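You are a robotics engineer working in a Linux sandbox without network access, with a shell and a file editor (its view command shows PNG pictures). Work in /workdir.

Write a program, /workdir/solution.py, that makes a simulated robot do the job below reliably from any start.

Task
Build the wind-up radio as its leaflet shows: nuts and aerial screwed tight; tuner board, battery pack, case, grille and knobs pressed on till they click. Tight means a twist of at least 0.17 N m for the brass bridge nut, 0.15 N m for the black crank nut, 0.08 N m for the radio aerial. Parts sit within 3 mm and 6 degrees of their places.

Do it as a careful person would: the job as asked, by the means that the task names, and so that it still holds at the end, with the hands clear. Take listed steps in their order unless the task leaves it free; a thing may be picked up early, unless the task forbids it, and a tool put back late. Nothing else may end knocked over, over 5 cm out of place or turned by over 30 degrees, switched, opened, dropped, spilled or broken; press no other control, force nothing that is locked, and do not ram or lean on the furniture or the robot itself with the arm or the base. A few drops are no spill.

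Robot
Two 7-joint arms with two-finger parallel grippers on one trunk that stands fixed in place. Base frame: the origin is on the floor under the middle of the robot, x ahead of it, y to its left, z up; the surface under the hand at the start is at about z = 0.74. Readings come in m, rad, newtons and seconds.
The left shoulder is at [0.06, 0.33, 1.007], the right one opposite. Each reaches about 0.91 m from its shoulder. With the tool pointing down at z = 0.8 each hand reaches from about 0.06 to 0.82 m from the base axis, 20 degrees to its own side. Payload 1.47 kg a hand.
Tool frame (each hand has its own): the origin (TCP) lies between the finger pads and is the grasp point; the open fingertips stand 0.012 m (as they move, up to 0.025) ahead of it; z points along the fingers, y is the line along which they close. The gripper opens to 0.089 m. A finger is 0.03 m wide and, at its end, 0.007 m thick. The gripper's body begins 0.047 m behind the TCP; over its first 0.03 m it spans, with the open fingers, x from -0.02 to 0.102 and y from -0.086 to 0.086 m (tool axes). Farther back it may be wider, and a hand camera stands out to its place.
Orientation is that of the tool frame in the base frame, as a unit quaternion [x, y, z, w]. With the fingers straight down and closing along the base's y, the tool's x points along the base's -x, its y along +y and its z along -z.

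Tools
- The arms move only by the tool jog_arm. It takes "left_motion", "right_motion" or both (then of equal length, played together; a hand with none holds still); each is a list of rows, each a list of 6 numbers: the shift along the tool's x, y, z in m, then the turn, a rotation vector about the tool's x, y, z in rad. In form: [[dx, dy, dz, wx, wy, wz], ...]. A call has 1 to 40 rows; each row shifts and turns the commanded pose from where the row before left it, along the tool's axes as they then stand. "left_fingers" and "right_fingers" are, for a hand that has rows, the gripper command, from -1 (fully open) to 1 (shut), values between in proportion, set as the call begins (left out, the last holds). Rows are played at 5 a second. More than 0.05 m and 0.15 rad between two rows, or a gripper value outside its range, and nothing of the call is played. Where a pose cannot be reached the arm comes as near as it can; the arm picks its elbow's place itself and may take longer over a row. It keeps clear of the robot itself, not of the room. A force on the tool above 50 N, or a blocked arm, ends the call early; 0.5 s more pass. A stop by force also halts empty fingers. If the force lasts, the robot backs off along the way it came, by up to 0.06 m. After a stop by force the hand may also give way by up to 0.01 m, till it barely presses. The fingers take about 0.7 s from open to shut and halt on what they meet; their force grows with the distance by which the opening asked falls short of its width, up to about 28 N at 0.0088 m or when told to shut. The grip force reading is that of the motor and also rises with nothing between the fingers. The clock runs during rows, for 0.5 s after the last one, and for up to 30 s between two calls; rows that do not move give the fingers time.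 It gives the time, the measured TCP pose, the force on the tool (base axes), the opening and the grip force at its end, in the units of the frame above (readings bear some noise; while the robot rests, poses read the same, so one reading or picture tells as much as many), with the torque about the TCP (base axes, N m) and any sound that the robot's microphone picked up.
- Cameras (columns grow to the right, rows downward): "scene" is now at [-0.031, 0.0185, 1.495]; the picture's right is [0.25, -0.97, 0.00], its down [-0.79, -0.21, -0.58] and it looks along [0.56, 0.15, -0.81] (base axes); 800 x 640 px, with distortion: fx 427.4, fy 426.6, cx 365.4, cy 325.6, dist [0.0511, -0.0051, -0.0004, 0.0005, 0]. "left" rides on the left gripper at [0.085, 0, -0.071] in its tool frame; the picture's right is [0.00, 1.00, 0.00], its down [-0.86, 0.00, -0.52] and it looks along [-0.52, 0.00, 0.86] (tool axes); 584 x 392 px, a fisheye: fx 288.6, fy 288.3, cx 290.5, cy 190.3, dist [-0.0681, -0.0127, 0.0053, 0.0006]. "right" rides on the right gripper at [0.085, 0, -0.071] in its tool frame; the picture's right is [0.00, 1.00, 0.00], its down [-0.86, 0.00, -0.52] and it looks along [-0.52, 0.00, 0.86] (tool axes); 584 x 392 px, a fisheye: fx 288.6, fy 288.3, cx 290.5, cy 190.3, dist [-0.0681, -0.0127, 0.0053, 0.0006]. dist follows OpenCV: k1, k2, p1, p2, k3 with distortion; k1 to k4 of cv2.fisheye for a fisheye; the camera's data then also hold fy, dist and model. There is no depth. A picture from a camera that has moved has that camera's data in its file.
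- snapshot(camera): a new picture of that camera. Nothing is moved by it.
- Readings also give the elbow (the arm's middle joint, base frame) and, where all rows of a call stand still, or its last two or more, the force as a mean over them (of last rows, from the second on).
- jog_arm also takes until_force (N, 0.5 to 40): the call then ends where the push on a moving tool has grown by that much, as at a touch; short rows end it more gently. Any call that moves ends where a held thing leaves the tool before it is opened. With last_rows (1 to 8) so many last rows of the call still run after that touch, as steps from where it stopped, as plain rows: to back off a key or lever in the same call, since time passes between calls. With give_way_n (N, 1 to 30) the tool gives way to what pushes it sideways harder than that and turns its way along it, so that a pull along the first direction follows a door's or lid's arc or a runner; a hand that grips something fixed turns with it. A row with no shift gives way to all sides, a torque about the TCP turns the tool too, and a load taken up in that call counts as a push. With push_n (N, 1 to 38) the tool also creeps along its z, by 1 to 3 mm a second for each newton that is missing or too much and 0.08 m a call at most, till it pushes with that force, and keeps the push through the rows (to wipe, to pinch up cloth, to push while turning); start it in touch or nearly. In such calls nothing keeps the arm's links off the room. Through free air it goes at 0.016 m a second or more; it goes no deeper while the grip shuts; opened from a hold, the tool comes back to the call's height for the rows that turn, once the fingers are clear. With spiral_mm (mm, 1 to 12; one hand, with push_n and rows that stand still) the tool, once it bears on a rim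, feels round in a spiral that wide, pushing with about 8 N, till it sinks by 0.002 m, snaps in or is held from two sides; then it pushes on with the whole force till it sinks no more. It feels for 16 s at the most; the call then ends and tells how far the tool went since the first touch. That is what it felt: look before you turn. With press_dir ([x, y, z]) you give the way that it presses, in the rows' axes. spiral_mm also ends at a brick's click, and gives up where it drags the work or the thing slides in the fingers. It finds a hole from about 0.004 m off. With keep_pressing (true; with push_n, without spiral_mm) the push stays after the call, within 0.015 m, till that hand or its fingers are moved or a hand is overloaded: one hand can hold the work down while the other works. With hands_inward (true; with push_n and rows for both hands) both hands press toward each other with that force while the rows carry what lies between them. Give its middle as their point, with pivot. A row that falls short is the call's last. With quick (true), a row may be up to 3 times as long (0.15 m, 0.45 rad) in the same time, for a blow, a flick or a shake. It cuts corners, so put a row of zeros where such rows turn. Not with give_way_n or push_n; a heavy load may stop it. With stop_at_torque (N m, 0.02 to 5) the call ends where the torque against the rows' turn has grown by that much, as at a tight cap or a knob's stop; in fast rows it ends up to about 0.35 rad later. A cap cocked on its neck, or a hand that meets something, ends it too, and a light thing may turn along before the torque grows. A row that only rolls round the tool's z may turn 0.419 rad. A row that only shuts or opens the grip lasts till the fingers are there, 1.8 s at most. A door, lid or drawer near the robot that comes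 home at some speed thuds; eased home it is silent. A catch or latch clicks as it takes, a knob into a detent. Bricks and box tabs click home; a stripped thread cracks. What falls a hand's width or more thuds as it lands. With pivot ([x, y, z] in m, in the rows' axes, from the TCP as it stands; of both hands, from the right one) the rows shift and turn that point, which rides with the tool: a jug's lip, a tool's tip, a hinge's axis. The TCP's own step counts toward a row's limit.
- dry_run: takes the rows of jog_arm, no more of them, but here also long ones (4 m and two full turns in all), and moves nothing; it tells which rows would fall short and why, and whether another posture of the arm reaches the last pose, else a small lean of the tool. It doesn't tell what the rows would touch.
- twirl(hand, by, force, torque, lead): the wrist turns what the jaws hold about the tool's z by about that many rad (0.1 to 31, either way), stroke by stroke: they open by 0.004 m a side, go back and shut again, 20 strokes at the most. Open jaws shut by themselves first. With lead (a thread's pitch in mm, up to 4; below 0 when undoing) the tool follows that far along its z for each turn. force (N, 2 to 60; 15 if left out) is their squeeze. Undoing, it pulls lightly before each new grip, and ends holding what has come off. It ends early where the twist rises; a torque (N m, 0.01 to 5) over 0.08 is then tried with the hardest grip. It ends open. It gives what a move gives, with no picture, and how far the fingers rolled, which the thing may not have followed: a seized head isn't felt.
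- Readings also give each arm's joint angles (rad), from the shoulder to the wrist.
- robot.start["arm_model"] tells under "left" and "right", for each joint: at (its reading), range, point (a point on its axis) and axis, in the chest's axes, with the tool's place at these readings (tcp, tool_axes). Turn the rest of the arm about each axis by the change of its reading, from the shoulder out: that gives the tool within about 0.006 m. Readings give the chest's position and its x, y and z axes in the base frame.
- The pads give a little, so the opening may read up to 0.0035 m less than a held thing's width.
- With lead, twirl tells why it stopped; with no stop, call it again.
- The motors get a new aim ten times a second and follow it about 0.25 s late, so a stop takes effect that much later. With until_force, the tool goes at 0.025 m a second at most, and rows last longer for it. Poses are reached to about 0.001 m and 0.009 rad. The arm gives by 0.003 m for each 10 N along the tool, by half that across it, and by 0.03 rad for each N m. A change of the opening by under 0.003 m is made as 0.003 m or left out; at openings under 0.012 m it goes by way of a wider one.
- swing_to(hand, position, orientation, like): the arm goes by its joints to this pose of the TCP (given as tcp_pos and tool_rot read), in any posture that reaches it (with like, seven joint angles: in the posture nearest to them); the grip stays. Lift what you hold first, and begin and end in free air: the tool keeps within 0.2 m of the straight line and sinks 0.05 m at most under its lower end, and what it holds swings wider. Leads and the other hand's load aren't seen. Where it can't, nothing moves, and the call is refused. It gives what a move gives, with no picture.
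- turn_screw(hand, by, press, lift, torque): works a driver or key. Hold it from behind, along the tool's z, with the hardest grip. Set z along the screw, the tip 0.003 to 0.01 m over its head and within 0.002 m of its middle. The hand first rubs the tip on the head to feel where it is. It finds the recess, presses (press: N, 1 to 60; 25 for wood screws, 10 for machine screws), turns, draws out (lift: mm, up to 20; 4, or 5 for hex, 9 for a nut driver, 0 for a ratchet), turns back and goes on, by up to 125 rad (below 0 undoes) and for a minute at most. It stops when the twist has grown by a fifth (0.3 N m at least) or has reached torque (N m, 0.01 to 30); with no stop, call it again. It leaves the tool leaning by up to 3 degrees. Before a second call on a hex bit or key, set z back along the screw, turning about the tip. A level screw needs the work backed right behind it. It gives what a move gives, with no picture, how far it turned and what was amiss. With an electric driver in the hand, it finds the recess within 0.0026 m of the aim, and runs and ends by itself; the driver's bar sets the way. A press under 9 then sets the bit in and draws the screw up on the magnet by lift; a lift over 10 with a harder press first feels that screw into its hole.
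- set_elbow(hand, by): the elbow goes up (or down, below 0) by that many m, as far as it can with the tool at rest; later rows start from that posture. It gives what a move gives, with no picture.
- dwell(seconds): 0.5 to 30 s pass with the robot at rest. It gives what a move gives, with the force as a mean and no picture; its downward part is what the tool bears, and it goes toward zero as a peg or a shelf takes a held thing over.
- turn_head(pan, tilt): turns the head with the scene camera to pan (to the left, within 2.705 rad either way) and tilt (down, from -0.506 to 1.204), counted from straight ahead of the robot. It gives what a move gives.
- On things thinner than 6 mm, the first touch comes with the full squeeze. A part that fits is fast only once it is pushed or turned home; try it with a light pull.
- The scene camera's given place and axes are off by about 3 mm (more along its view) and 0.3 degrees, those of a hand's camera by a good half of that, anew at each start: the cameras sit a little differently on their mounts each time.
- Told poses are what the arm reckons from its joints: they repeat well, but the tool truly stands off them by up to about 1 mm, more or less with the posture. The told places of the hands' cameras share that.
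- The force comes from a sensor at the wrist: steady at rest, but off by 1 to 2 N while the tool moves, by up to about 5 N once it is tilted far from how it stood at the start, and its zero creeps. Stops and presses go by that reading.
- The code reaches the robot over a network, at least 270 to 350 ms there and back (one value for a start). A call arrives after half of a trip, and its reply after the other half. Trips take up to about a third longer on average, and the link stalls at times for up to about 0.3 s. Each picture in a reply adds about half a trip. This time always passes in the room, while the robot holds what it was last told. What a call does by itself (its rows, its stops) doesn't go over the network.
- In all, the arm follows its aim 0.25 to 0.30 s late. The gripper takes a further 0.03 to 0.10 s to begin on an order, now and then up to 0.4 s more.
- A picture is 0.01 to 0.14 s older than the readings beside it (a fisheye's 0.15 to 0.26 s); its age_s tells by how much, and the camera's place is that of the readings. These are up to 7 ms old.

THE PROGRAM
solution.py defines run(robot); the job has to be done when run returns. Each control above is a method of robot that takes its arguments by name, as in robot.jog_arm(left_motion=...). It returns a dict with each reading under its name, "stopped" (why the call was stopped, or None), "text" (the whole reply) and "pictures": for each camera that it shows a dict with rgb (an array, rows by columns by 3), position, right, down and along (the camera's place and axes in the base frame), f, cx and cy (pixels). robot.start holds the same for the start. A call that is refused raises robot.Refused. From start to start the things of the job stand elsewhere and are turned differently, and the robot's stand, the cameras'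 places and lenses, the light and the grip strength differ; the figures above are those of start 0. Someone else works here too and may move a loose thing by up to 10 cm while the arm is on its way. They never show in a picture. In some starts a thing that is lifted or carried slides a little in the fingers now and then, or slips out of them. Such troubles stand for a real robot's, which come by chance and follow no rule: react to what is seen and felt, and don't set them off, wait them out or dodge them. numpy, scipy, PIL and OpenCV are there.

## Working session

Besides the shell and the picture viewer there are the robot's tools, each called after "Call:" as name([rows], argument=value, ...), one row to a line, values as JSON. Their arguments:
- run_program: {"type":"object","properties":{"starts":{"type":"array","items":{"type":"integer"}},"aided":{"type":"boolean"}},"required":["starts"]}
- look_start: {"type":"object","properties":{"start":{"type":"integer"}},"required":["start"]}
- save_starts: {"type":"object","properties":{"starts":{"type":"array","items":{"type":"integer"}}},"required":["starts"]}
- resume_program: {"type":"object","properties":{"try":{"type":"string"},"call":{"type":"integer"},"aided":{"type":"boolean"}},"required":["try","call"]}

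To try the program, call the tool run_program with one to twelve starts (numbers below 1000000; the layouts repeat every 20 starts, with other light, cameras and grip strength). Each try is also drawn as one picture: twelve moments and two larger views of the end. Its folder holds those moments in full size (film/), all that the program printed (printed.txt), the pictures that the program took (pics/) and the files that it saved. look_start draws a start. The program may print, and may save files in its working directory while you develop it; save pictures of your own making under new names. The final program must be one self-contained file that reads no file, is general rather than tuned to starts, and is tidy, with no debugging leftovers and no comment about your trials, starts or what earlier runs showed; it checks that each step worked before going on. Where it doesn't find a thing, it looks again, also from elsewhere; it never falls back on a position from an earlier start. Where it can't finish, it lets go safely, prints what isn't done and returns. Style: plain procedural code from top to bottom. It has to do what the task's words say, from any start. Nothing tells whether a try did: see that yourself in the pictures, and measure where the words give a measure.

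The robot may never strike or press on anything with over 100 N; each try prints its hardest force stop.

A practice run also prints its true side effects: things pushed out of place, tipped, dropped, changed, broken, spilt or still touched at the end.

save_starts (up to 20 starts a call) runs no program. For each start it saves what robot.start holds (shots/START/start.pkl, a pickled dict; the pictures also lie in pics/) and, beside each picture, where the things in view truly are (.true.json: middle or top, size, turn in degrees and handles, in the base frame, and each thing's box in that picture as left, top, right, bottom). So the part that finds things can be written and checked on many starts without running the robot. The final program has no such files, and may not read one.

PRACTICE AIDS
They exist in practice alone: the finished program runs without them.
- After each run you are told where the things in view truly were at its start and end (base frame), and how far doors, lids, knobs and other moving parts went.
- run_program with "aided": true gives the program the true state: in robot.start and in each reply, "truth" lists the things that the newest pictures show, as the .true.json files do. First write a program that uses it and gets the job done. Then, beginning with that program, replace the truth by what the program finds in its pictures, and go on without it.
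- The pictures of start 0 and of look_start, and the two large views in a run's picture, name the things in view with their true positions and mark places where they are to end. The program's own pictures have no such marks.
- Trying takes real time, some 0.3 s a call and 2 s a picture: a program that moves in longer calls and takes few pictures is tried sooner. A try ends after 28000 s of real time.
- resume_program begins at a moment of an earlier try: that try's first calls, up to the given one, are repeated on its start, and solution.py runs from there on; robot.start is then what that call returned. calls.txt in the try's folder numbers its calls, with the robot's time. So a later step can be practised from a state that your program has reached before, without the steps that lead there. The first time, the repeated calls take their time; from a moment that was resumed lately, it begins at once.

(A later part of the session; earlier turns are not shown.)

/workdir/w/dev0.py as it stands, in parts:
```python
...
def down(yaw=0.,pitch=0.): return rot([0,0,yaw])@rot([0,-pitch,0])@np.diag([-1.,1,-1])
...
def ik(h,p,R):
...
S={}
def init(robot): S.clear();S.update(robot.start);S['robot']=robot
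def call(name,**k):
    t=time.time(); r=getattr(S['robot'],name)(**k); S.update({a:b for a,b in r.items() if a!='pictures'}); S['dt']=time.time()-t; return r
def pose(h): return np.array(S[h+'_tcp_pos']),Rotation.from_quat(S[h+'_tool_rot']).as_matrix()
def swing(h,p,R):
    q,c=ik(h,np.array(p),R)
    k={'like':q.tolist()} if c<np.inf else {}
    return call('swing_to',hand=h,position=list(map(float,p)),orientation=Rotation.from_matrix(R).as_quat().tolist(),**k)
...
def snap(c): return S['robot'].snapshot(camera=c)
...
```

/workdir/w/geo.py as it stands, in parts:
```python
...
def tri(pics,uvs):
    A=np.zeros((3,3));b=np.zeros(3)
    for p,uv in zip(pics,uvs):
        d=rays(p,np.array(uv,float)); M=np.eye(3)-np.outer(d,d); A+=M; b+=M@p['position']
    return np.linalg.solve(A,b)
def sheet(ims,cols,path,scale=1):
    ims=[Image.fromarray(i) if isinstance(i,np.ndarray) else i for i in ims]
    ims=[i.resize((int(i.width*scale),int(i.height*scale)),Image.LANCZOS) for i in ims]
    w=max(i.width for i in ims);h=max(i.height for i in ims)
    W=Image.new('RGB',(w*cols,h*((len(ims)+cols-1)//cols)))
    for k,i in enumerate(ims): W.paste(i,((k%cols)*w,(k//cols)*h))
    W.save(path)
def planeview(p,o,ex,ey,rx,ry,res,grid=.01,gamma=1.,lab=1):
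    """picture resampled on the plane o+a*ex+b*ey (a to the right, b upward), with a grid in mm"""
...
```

View /workdir/w/a.png

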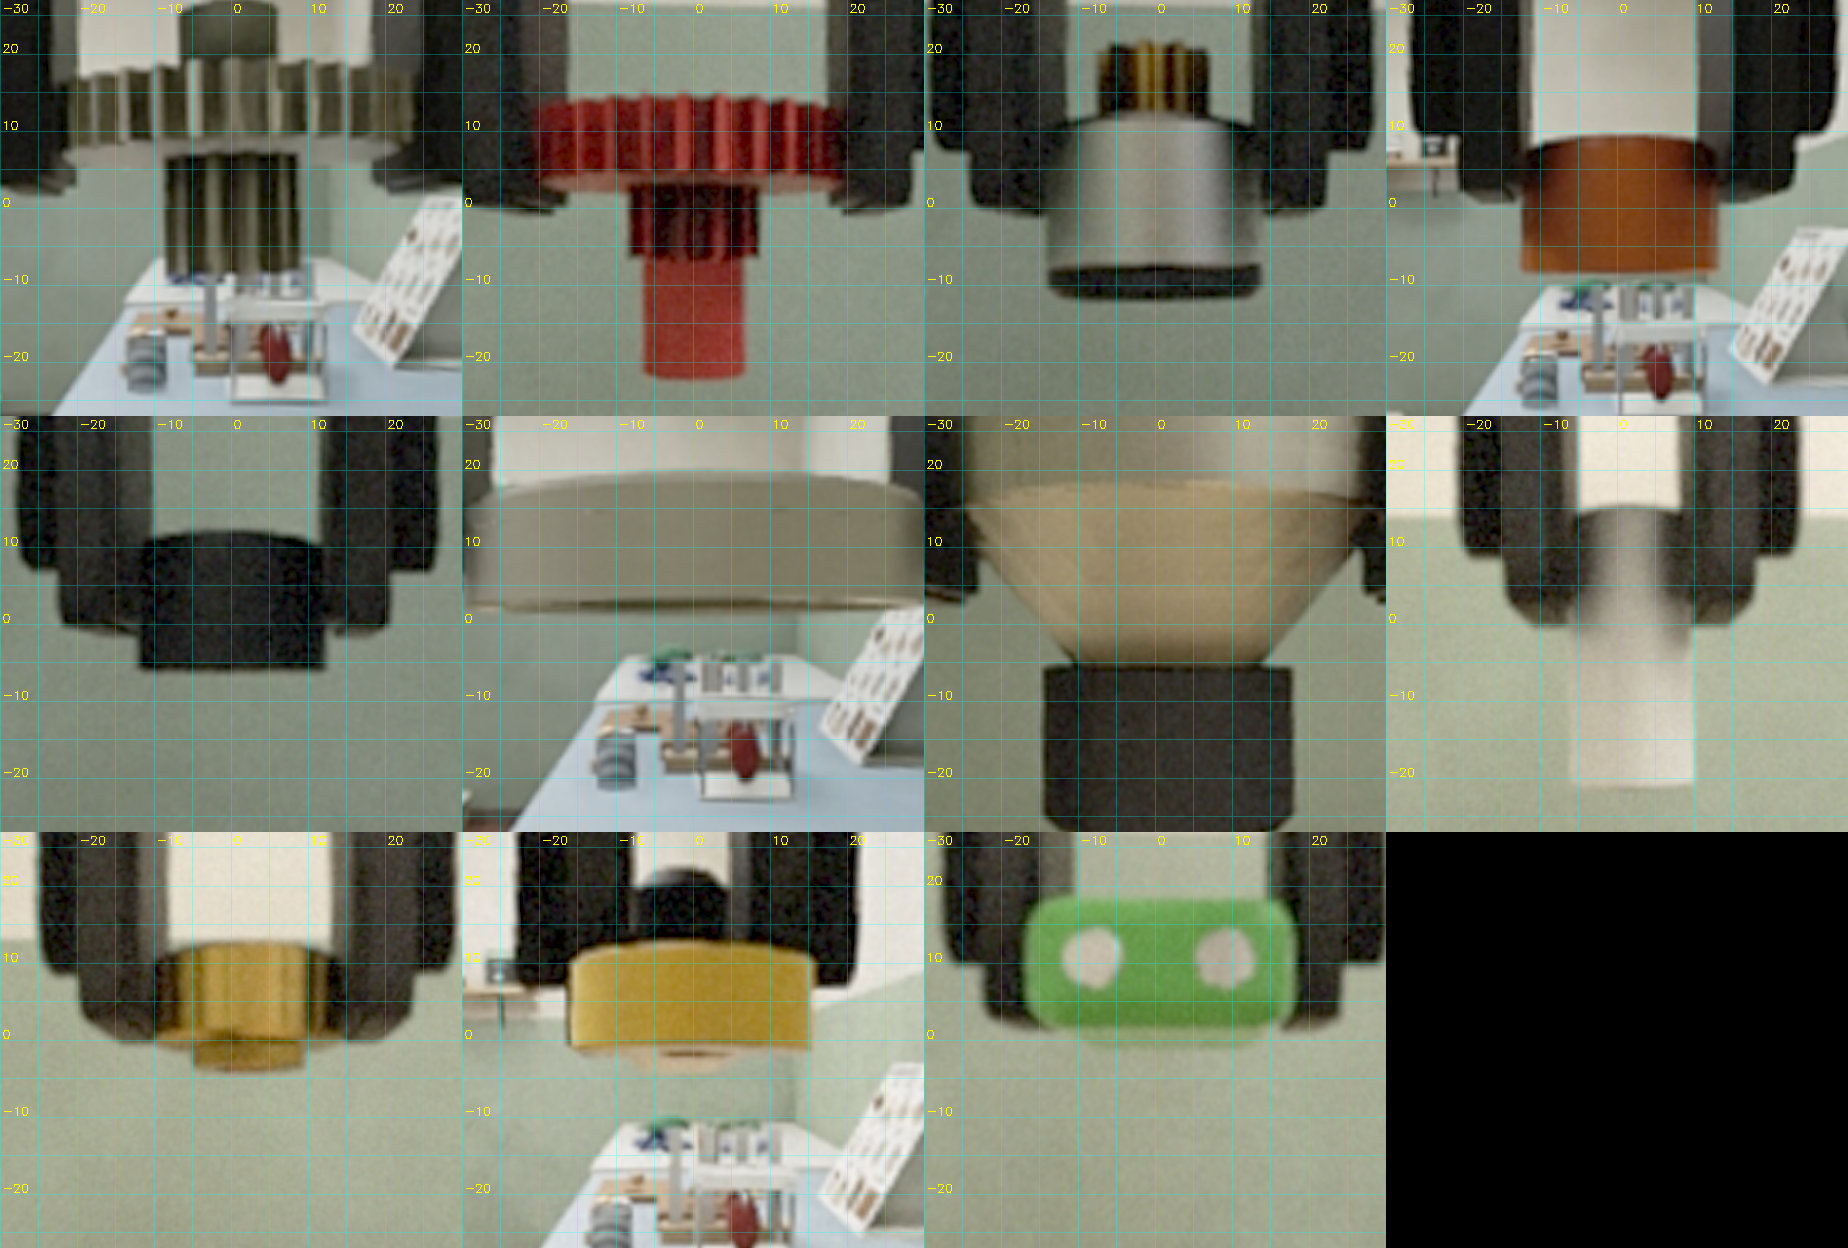

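View /workdir/w/b.png

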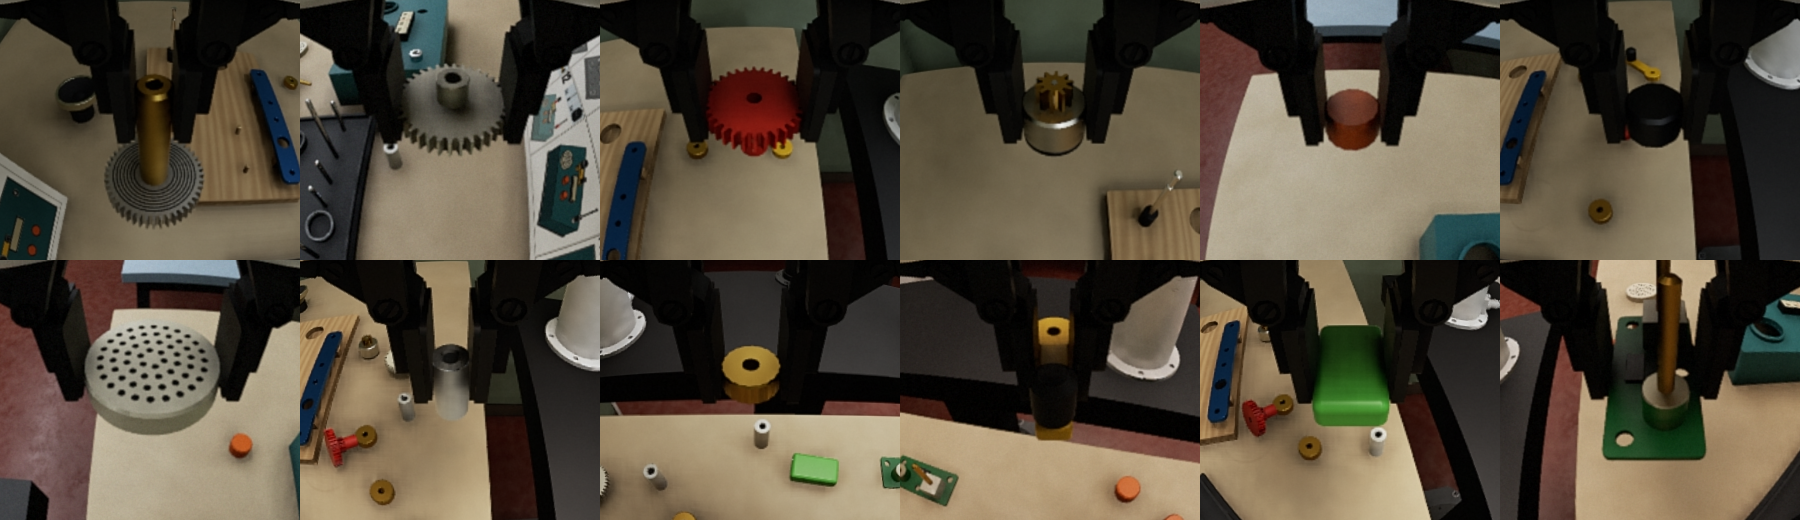

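```bash
cd /workdir/w; python3 -c "
from geo import *
for s in (6,26):
    sh=pickle.load(open(f'../runs/004_start{s}/shots.pkl','rb'))
    print([(i,x['name'][:7],x['pic']['position'].round(2).tolist()) for i,x in enumerate(sh) if x['tag']=='around'] if s==6 else '')
a=[x for x in sh if x['tag']=='around']
c=[x['pic']['rgb'][::-1,::-1] for x in a if 'chassis' in x['name']]
d=[x['pic']['rgb'][::-1,::-1] for x in a if 'case' in x['name']]
e=[x['pic']['rgb'][::-1,::-1] for x in a if 'bridge' in x['name']]
g=lambda im:(255*(im/255.)**.7).astype(np.uint8)
sheet([g(i[90:,40:540]) for i in c[1::3]+d[1::3][:2]+e[1::3][:3]],3,'a.png',1.25)
"
```

```text
[(26, 'radio c', [0.53, 0.06, 0.99]), (27, 'radio c', [0.37, 0.06, 0.94]), (28, 'radio c', [0.52, 0.07, 0.99]), (29, 'radio c', [0.44, -0.07, 0.93]), (30, 'radio c', [0.51, 0.07, 0.99]), (31, 'radio c', [0.59, -0.07, 0.93]), (32, 'radio c', [0.5, 0.06, 0.99]), (33, 'radio c', [0.66, 0.06, 0.94]), (34, 'radio c', [0.51, 0.05, 0.99]), (35, 'radio c', [0.59, 0.18, 0.94]), (36, 'radio c', [0.52, 0.05, 0.99]), (37, 'radio c', [0.44, 0.18, 0.93]), (38, 'teal ra', [0.56, 0.32, 0.99]), (39, 'teal ra', [0.4, 0.32, 0.93]), (40, 'teal ra', [0.55, 0.33, 0.99]), (41, 'teal ra', [0.47, 0.2, 0.93]), (42, 'teal ra', [0.54, 0.33, 0.99]), (43, 'teal ra', [0.62, 0.2, 0.93]), (44, 'teal ra', [0.53, 0.32, 0.99]), (45, 'teal ra', [0.69, 0.32, 0.94]), (46, 'teal ra', [0.54, 0.31, 0.99]), (47, 'teal ra', [0.62, 0.45, 0.94]), (48, 'teal ra', [0.55, 0.31, 0.99]), (49, 'teal ra', [0.47, 0.45, 0.93]), (50, 'blue ge', [0.45, -0.23, 0.99]), (51, 'blue ge', [0.3, -0.23, 0.94]), (52, 'blue ge', [0.45, -0.22, 0.99]), (53, 'blue ge', [0.37, -0.35, 0.93]), (54, 'blue ge', [0.44, -0.22, 0.99]), (55, 'blue ge', [0.52, -0.35, 0.94]), (56, 'blue ge', [0.43, -0.23, 0.99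]), (57, 'blue ge', [0.59, -0.23, 0.94]), (58, 'blue ge', [0.44, -0.24, 0.99]), (59, 'blue ge', [0.52, -0.1, 0.94]), (60, 'blue ge', [0.45, -0.24, 0.99]), (61, 'blue ge', [0.37, -0.1, 0.94])]
```

View /workdir/w/a.png

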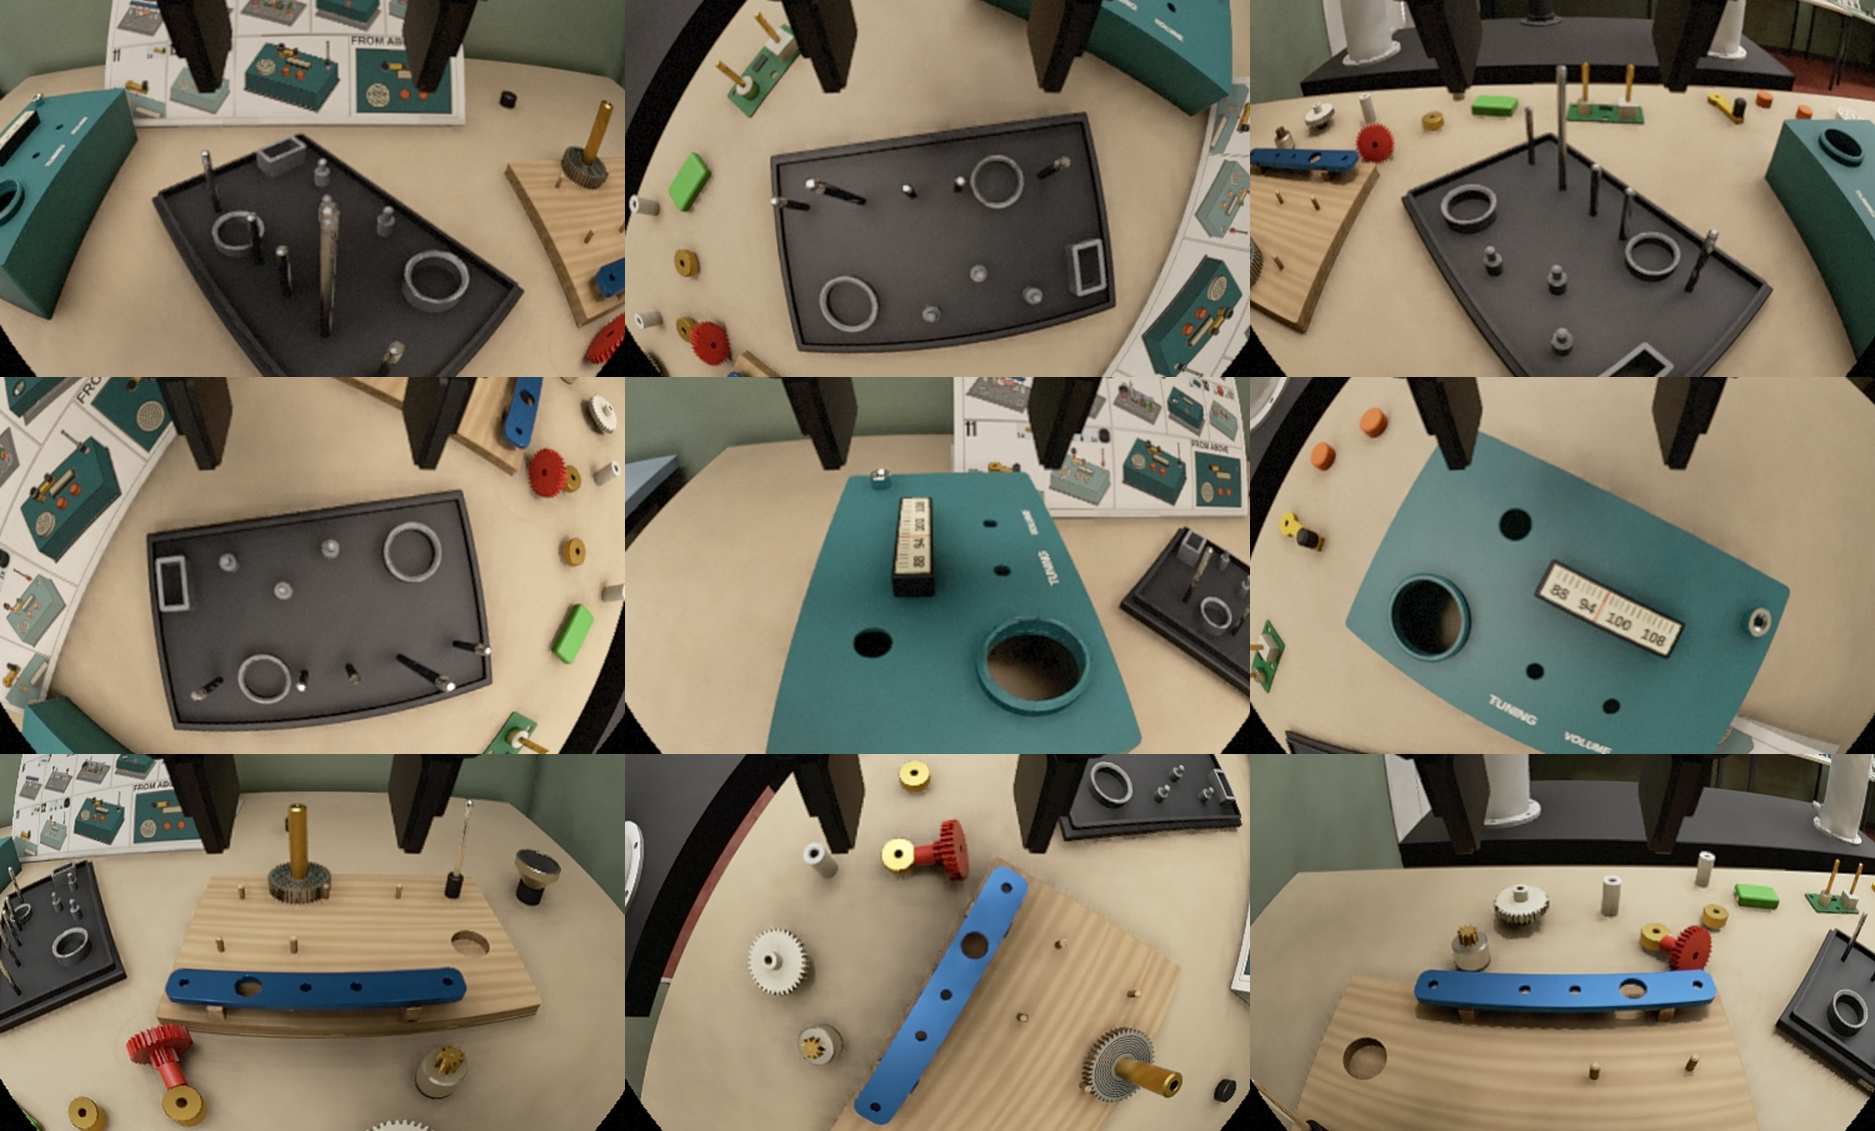

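```bash
cd /workdir/w; cat > m1.py <<'EOF'
from geo import *
sh=pickle.load(open(f'../runs/004_start26/shots.pkl','rb'))
def fr(c,y): y=np.radians(y); return np.array(c),np.array([np.cos(y),np.sin(y),0]),np.array([-np.sin(y),np.cos(y),0])
o,ex,ey=fr([.513,.057,.74],38); Z=np.array([0,0,1.])
ims=[planeview(sh[30]['pic'],o+.016*Z,ex,ey,(-.13,.13),(-.085,.085),.00028,gamma=.6,lab=2),
planeview(sh[31]['pic'],o+.03*ey,ex,Z,(-.13,.13),(-.04,.13),.00028,gamma=.6,lab=2)]
o,ex,ey=fr([.544,.324,.74],3)
ims+=[planeview(sh[44]['pic'],o+.064*Z,ex,ey,(-.13,.13),(-.085,.085),.00028,gamma=.6,lab=2)]
o,ex,ey=fr([.442,-.226,.74],-90)
ims+=[planeview(sh[50]['pic'],o+.032*Z,ex,ey,(-.13,.13),(-.035,.135),.00028,gamma=.8,lab=2)]
sheet(ims,2,'a.png')
EOF
python3 m1.py
```

```text
(no output)
```

View /workdir/w/a.png

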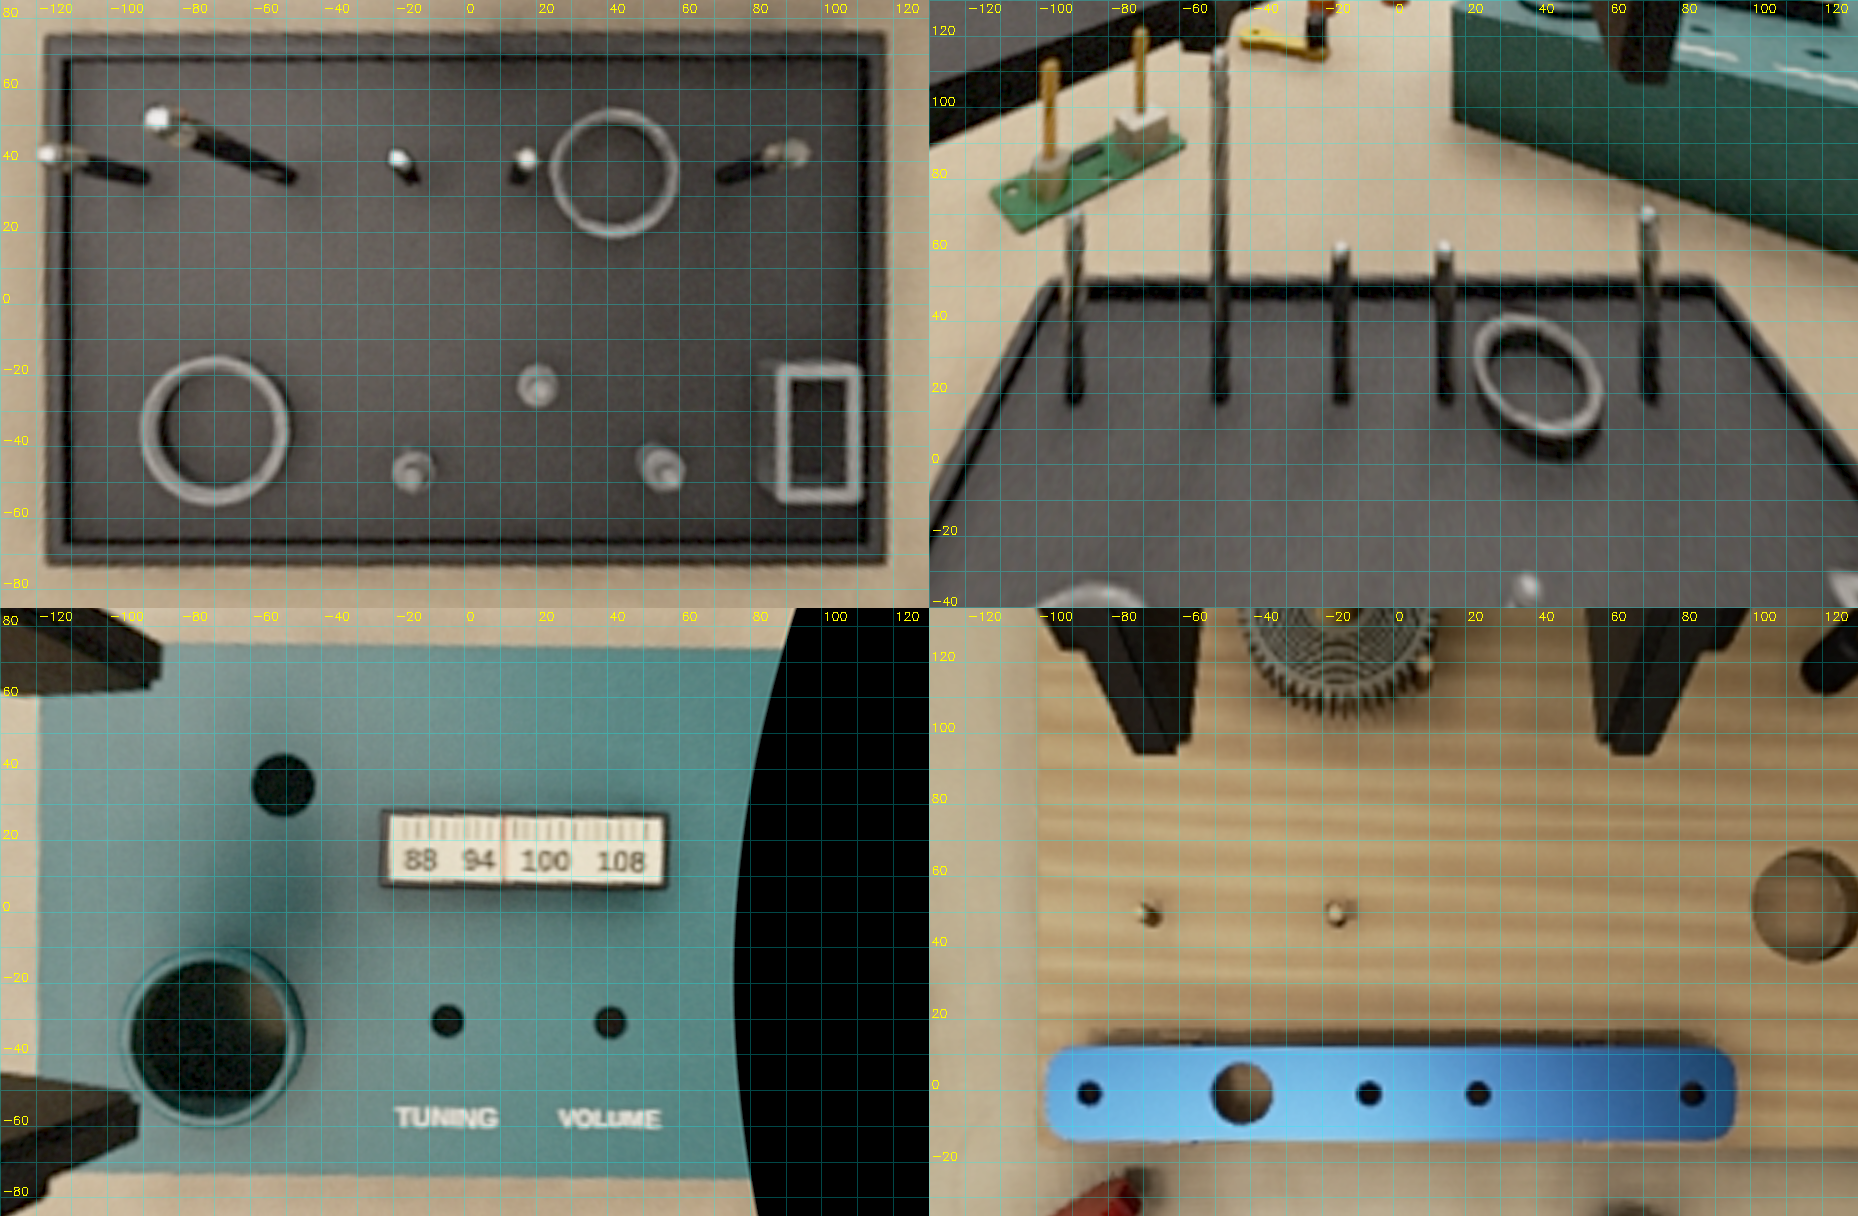

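```bash
cd /workdir/w; cat > m1.py <<'EOF'
from geo import *
sh=pickle.load(open(f'../runs/004_start26/shots.pkl','rb'))
def fr(c,y): y=np.radians(y); return np.array(c),np.array([np.cos(y),np.sin(y),0]),np.array([-np.sin(y),np.cos(y),0])
Z=np.array([0,0,1.])
g=lambda n,t:[x for x in sh if n in x['name'] and x['tag']==t][0]['pic']
o,ex,ey=fr([.313,.099,.74],-95)
k=dict(gamma=.6,lab=2,grid=.005)
ims=[planeview(g('tuner','above'),o+.002*Z,ex,ey,(-.055,.055),(-.035,.035),.00018,**k),
planeview(sh[37]['pic'],o+.004*ey,ex,Z,(-.055,.055),(-.005,.065),.00018,**k),
planeview(sh[27]['pic'],o+.002*Z,ex,ey,(-.055,.055),(-.035,.035),.00018,**k)]
o,ex,ey=fr([.303,.25,.74],11)
ims+=[planeview(g('crank','above'),o+.008*Z,ex,ey,(-.055,.055),(-.035,.035),.00018,**k)]
o,ex,ey=fr([.442,-.226,.74],-90)
a=tri([sh[51]['pic'],sh[53]['pic']],[[583-40-453/1.25,391-90-(885-754)/1.25]]*2)
ims+=[planeview(sh[53]['pic'],o+.125*ex+.13*ey,[-.87,.5,0],Z,(-.085,.085),(0,.125),.00032,**dict(k,grid=.01))]
o,ex,ey=fr([.513,.057,.74],38)
ims+=[planeview(sh[29]['pic'],o-.047*ey,ex,Z,(.0,.13),(-.04,.043),.00021,**k)]
sheet(ims,3,'a.png')
EOF
python3 m1.py
```

```text
(no output)
```

View /workdir/w/a.png

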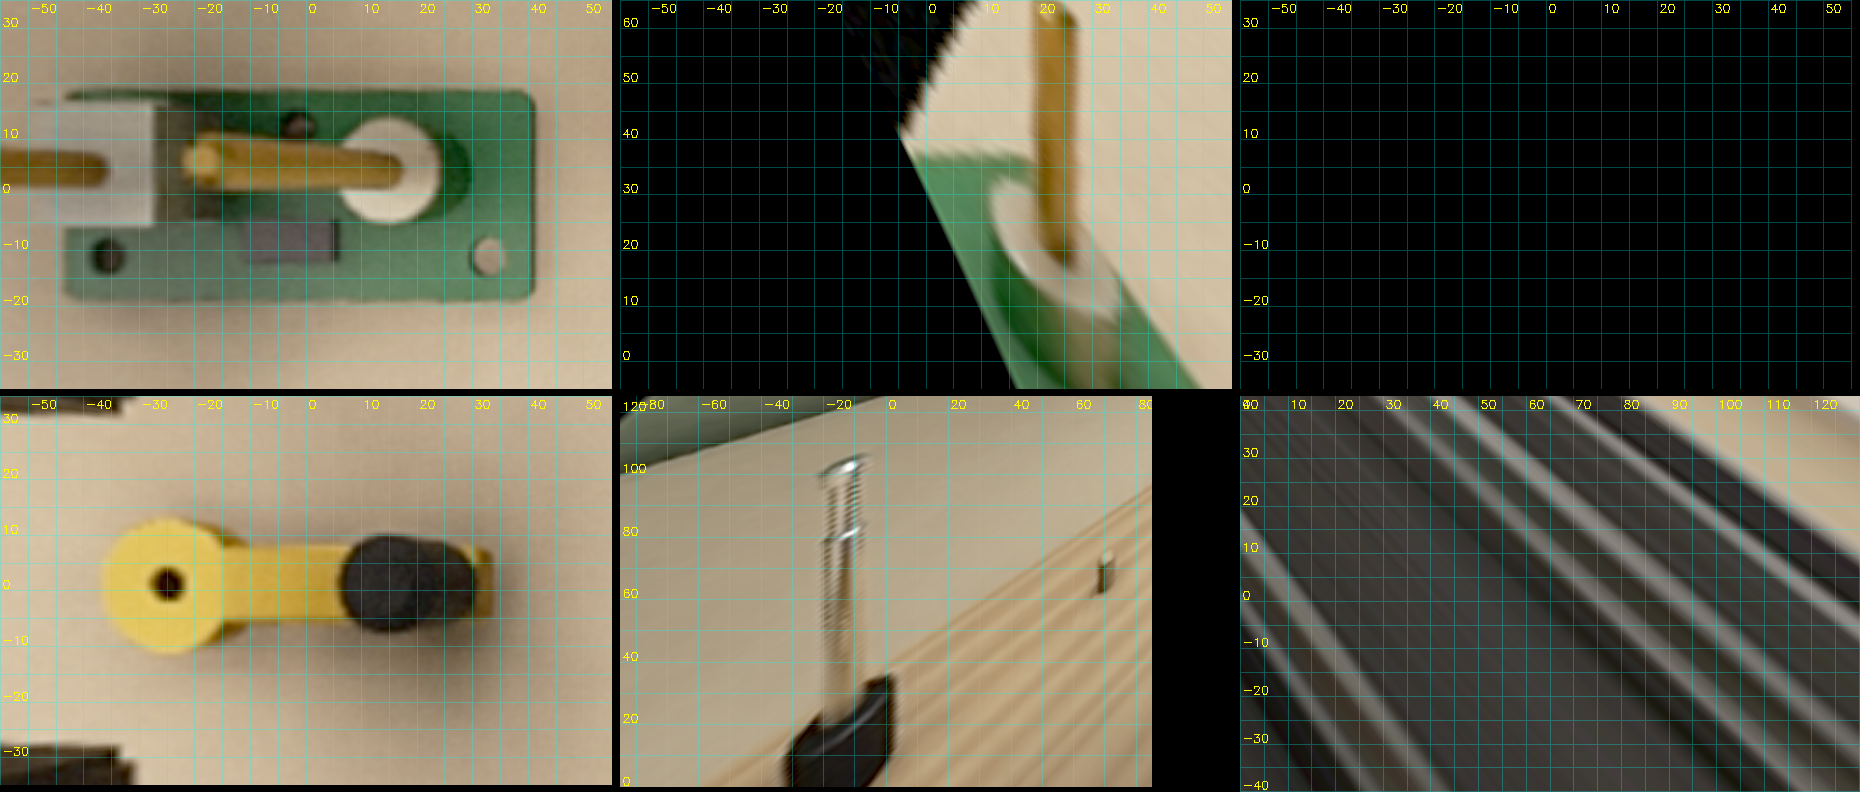

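```bash
cd /workdir/w
cat > ../solution.py <<'EOF'
import sys,os; sys.path.insert(0,'/workdir/w')
from dev0 import *
PARK={'left':([.28,.48,1.05],down(np.pi*.6)),'right':([.28,-.40,1.05],down(-np.pi*.6))}
def run(robot):
    init(robot); st=int(os.getcwd().split('start')[-1]); sys.stdout=open('log.txt','w')
    T=json.load(open(f'/workdir/shots/{st%20}/pics/000_scene.true.json'))['things']
    shots=[]
    def shot(c,name,tag):
        p=snap(c)['pictures'][c]; shots.append(dict(name=name,tag=tag,pic=p,hand=c,tool=pose(c),w=S[c+'_grip_width']))
    def look(h,cam,yaw,pitch,name,tag):
        R=down(yaw,pitch); p=np.array(cam)-R@[.085,0,-.071]
        if ik(h,p,R)[1]>4: print('no ik',cam,yaw); return
        try: swing(h,p,R); call('dwell',seconds=.5); shot(h,name,tag)
        except robot.Refused as e: print('refused',cam,e)
    for h in ('right','left'): swing(h,*PARK[h])
    for h,ys in (('right',(-.3,-.03)),('left',(.5,.24))):
        for x,y in ((.42,ys[0]),(.65,ys[0]),(.65,ys[1]),(.42,ys[1])): look(h,[x,y,1.1],np.pi,-.54,'all','survey')
        if h=='left':
            c=np.array(T[0]['centre'])
            for yaw in (60,120,180,240,300):
                y=np.radians(yaw); look(h,[c[0]-.085*np.cos(y),c[1]-.085*np.sin(y),.98],y,0,'chassis','around')
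        P=[t for t in T[1:] if (t['centre'][1]>.1)==(h=='left') and (t['centre'][0]<.69)]
        P.sort(key=lambda t:(-(t['tilt']>0 and 'batt' not in t['name']),np.random.default_rng(st+int(t['yaw']+400)).random()))
        for t in P[:3]:
            c=t['centre']
            for yaw in (100,220):
                y=np.radians(yaw); look(h,[c[0]-.07*np.cos(y),c[1]-.07*np.sin(y),.96],y,0,t['name'],'hover')
        swing(h,*PARK[h])
    pickle.dump(shots,open('shots.pkl','wb'))
EOF
```

```text
(no output)
```

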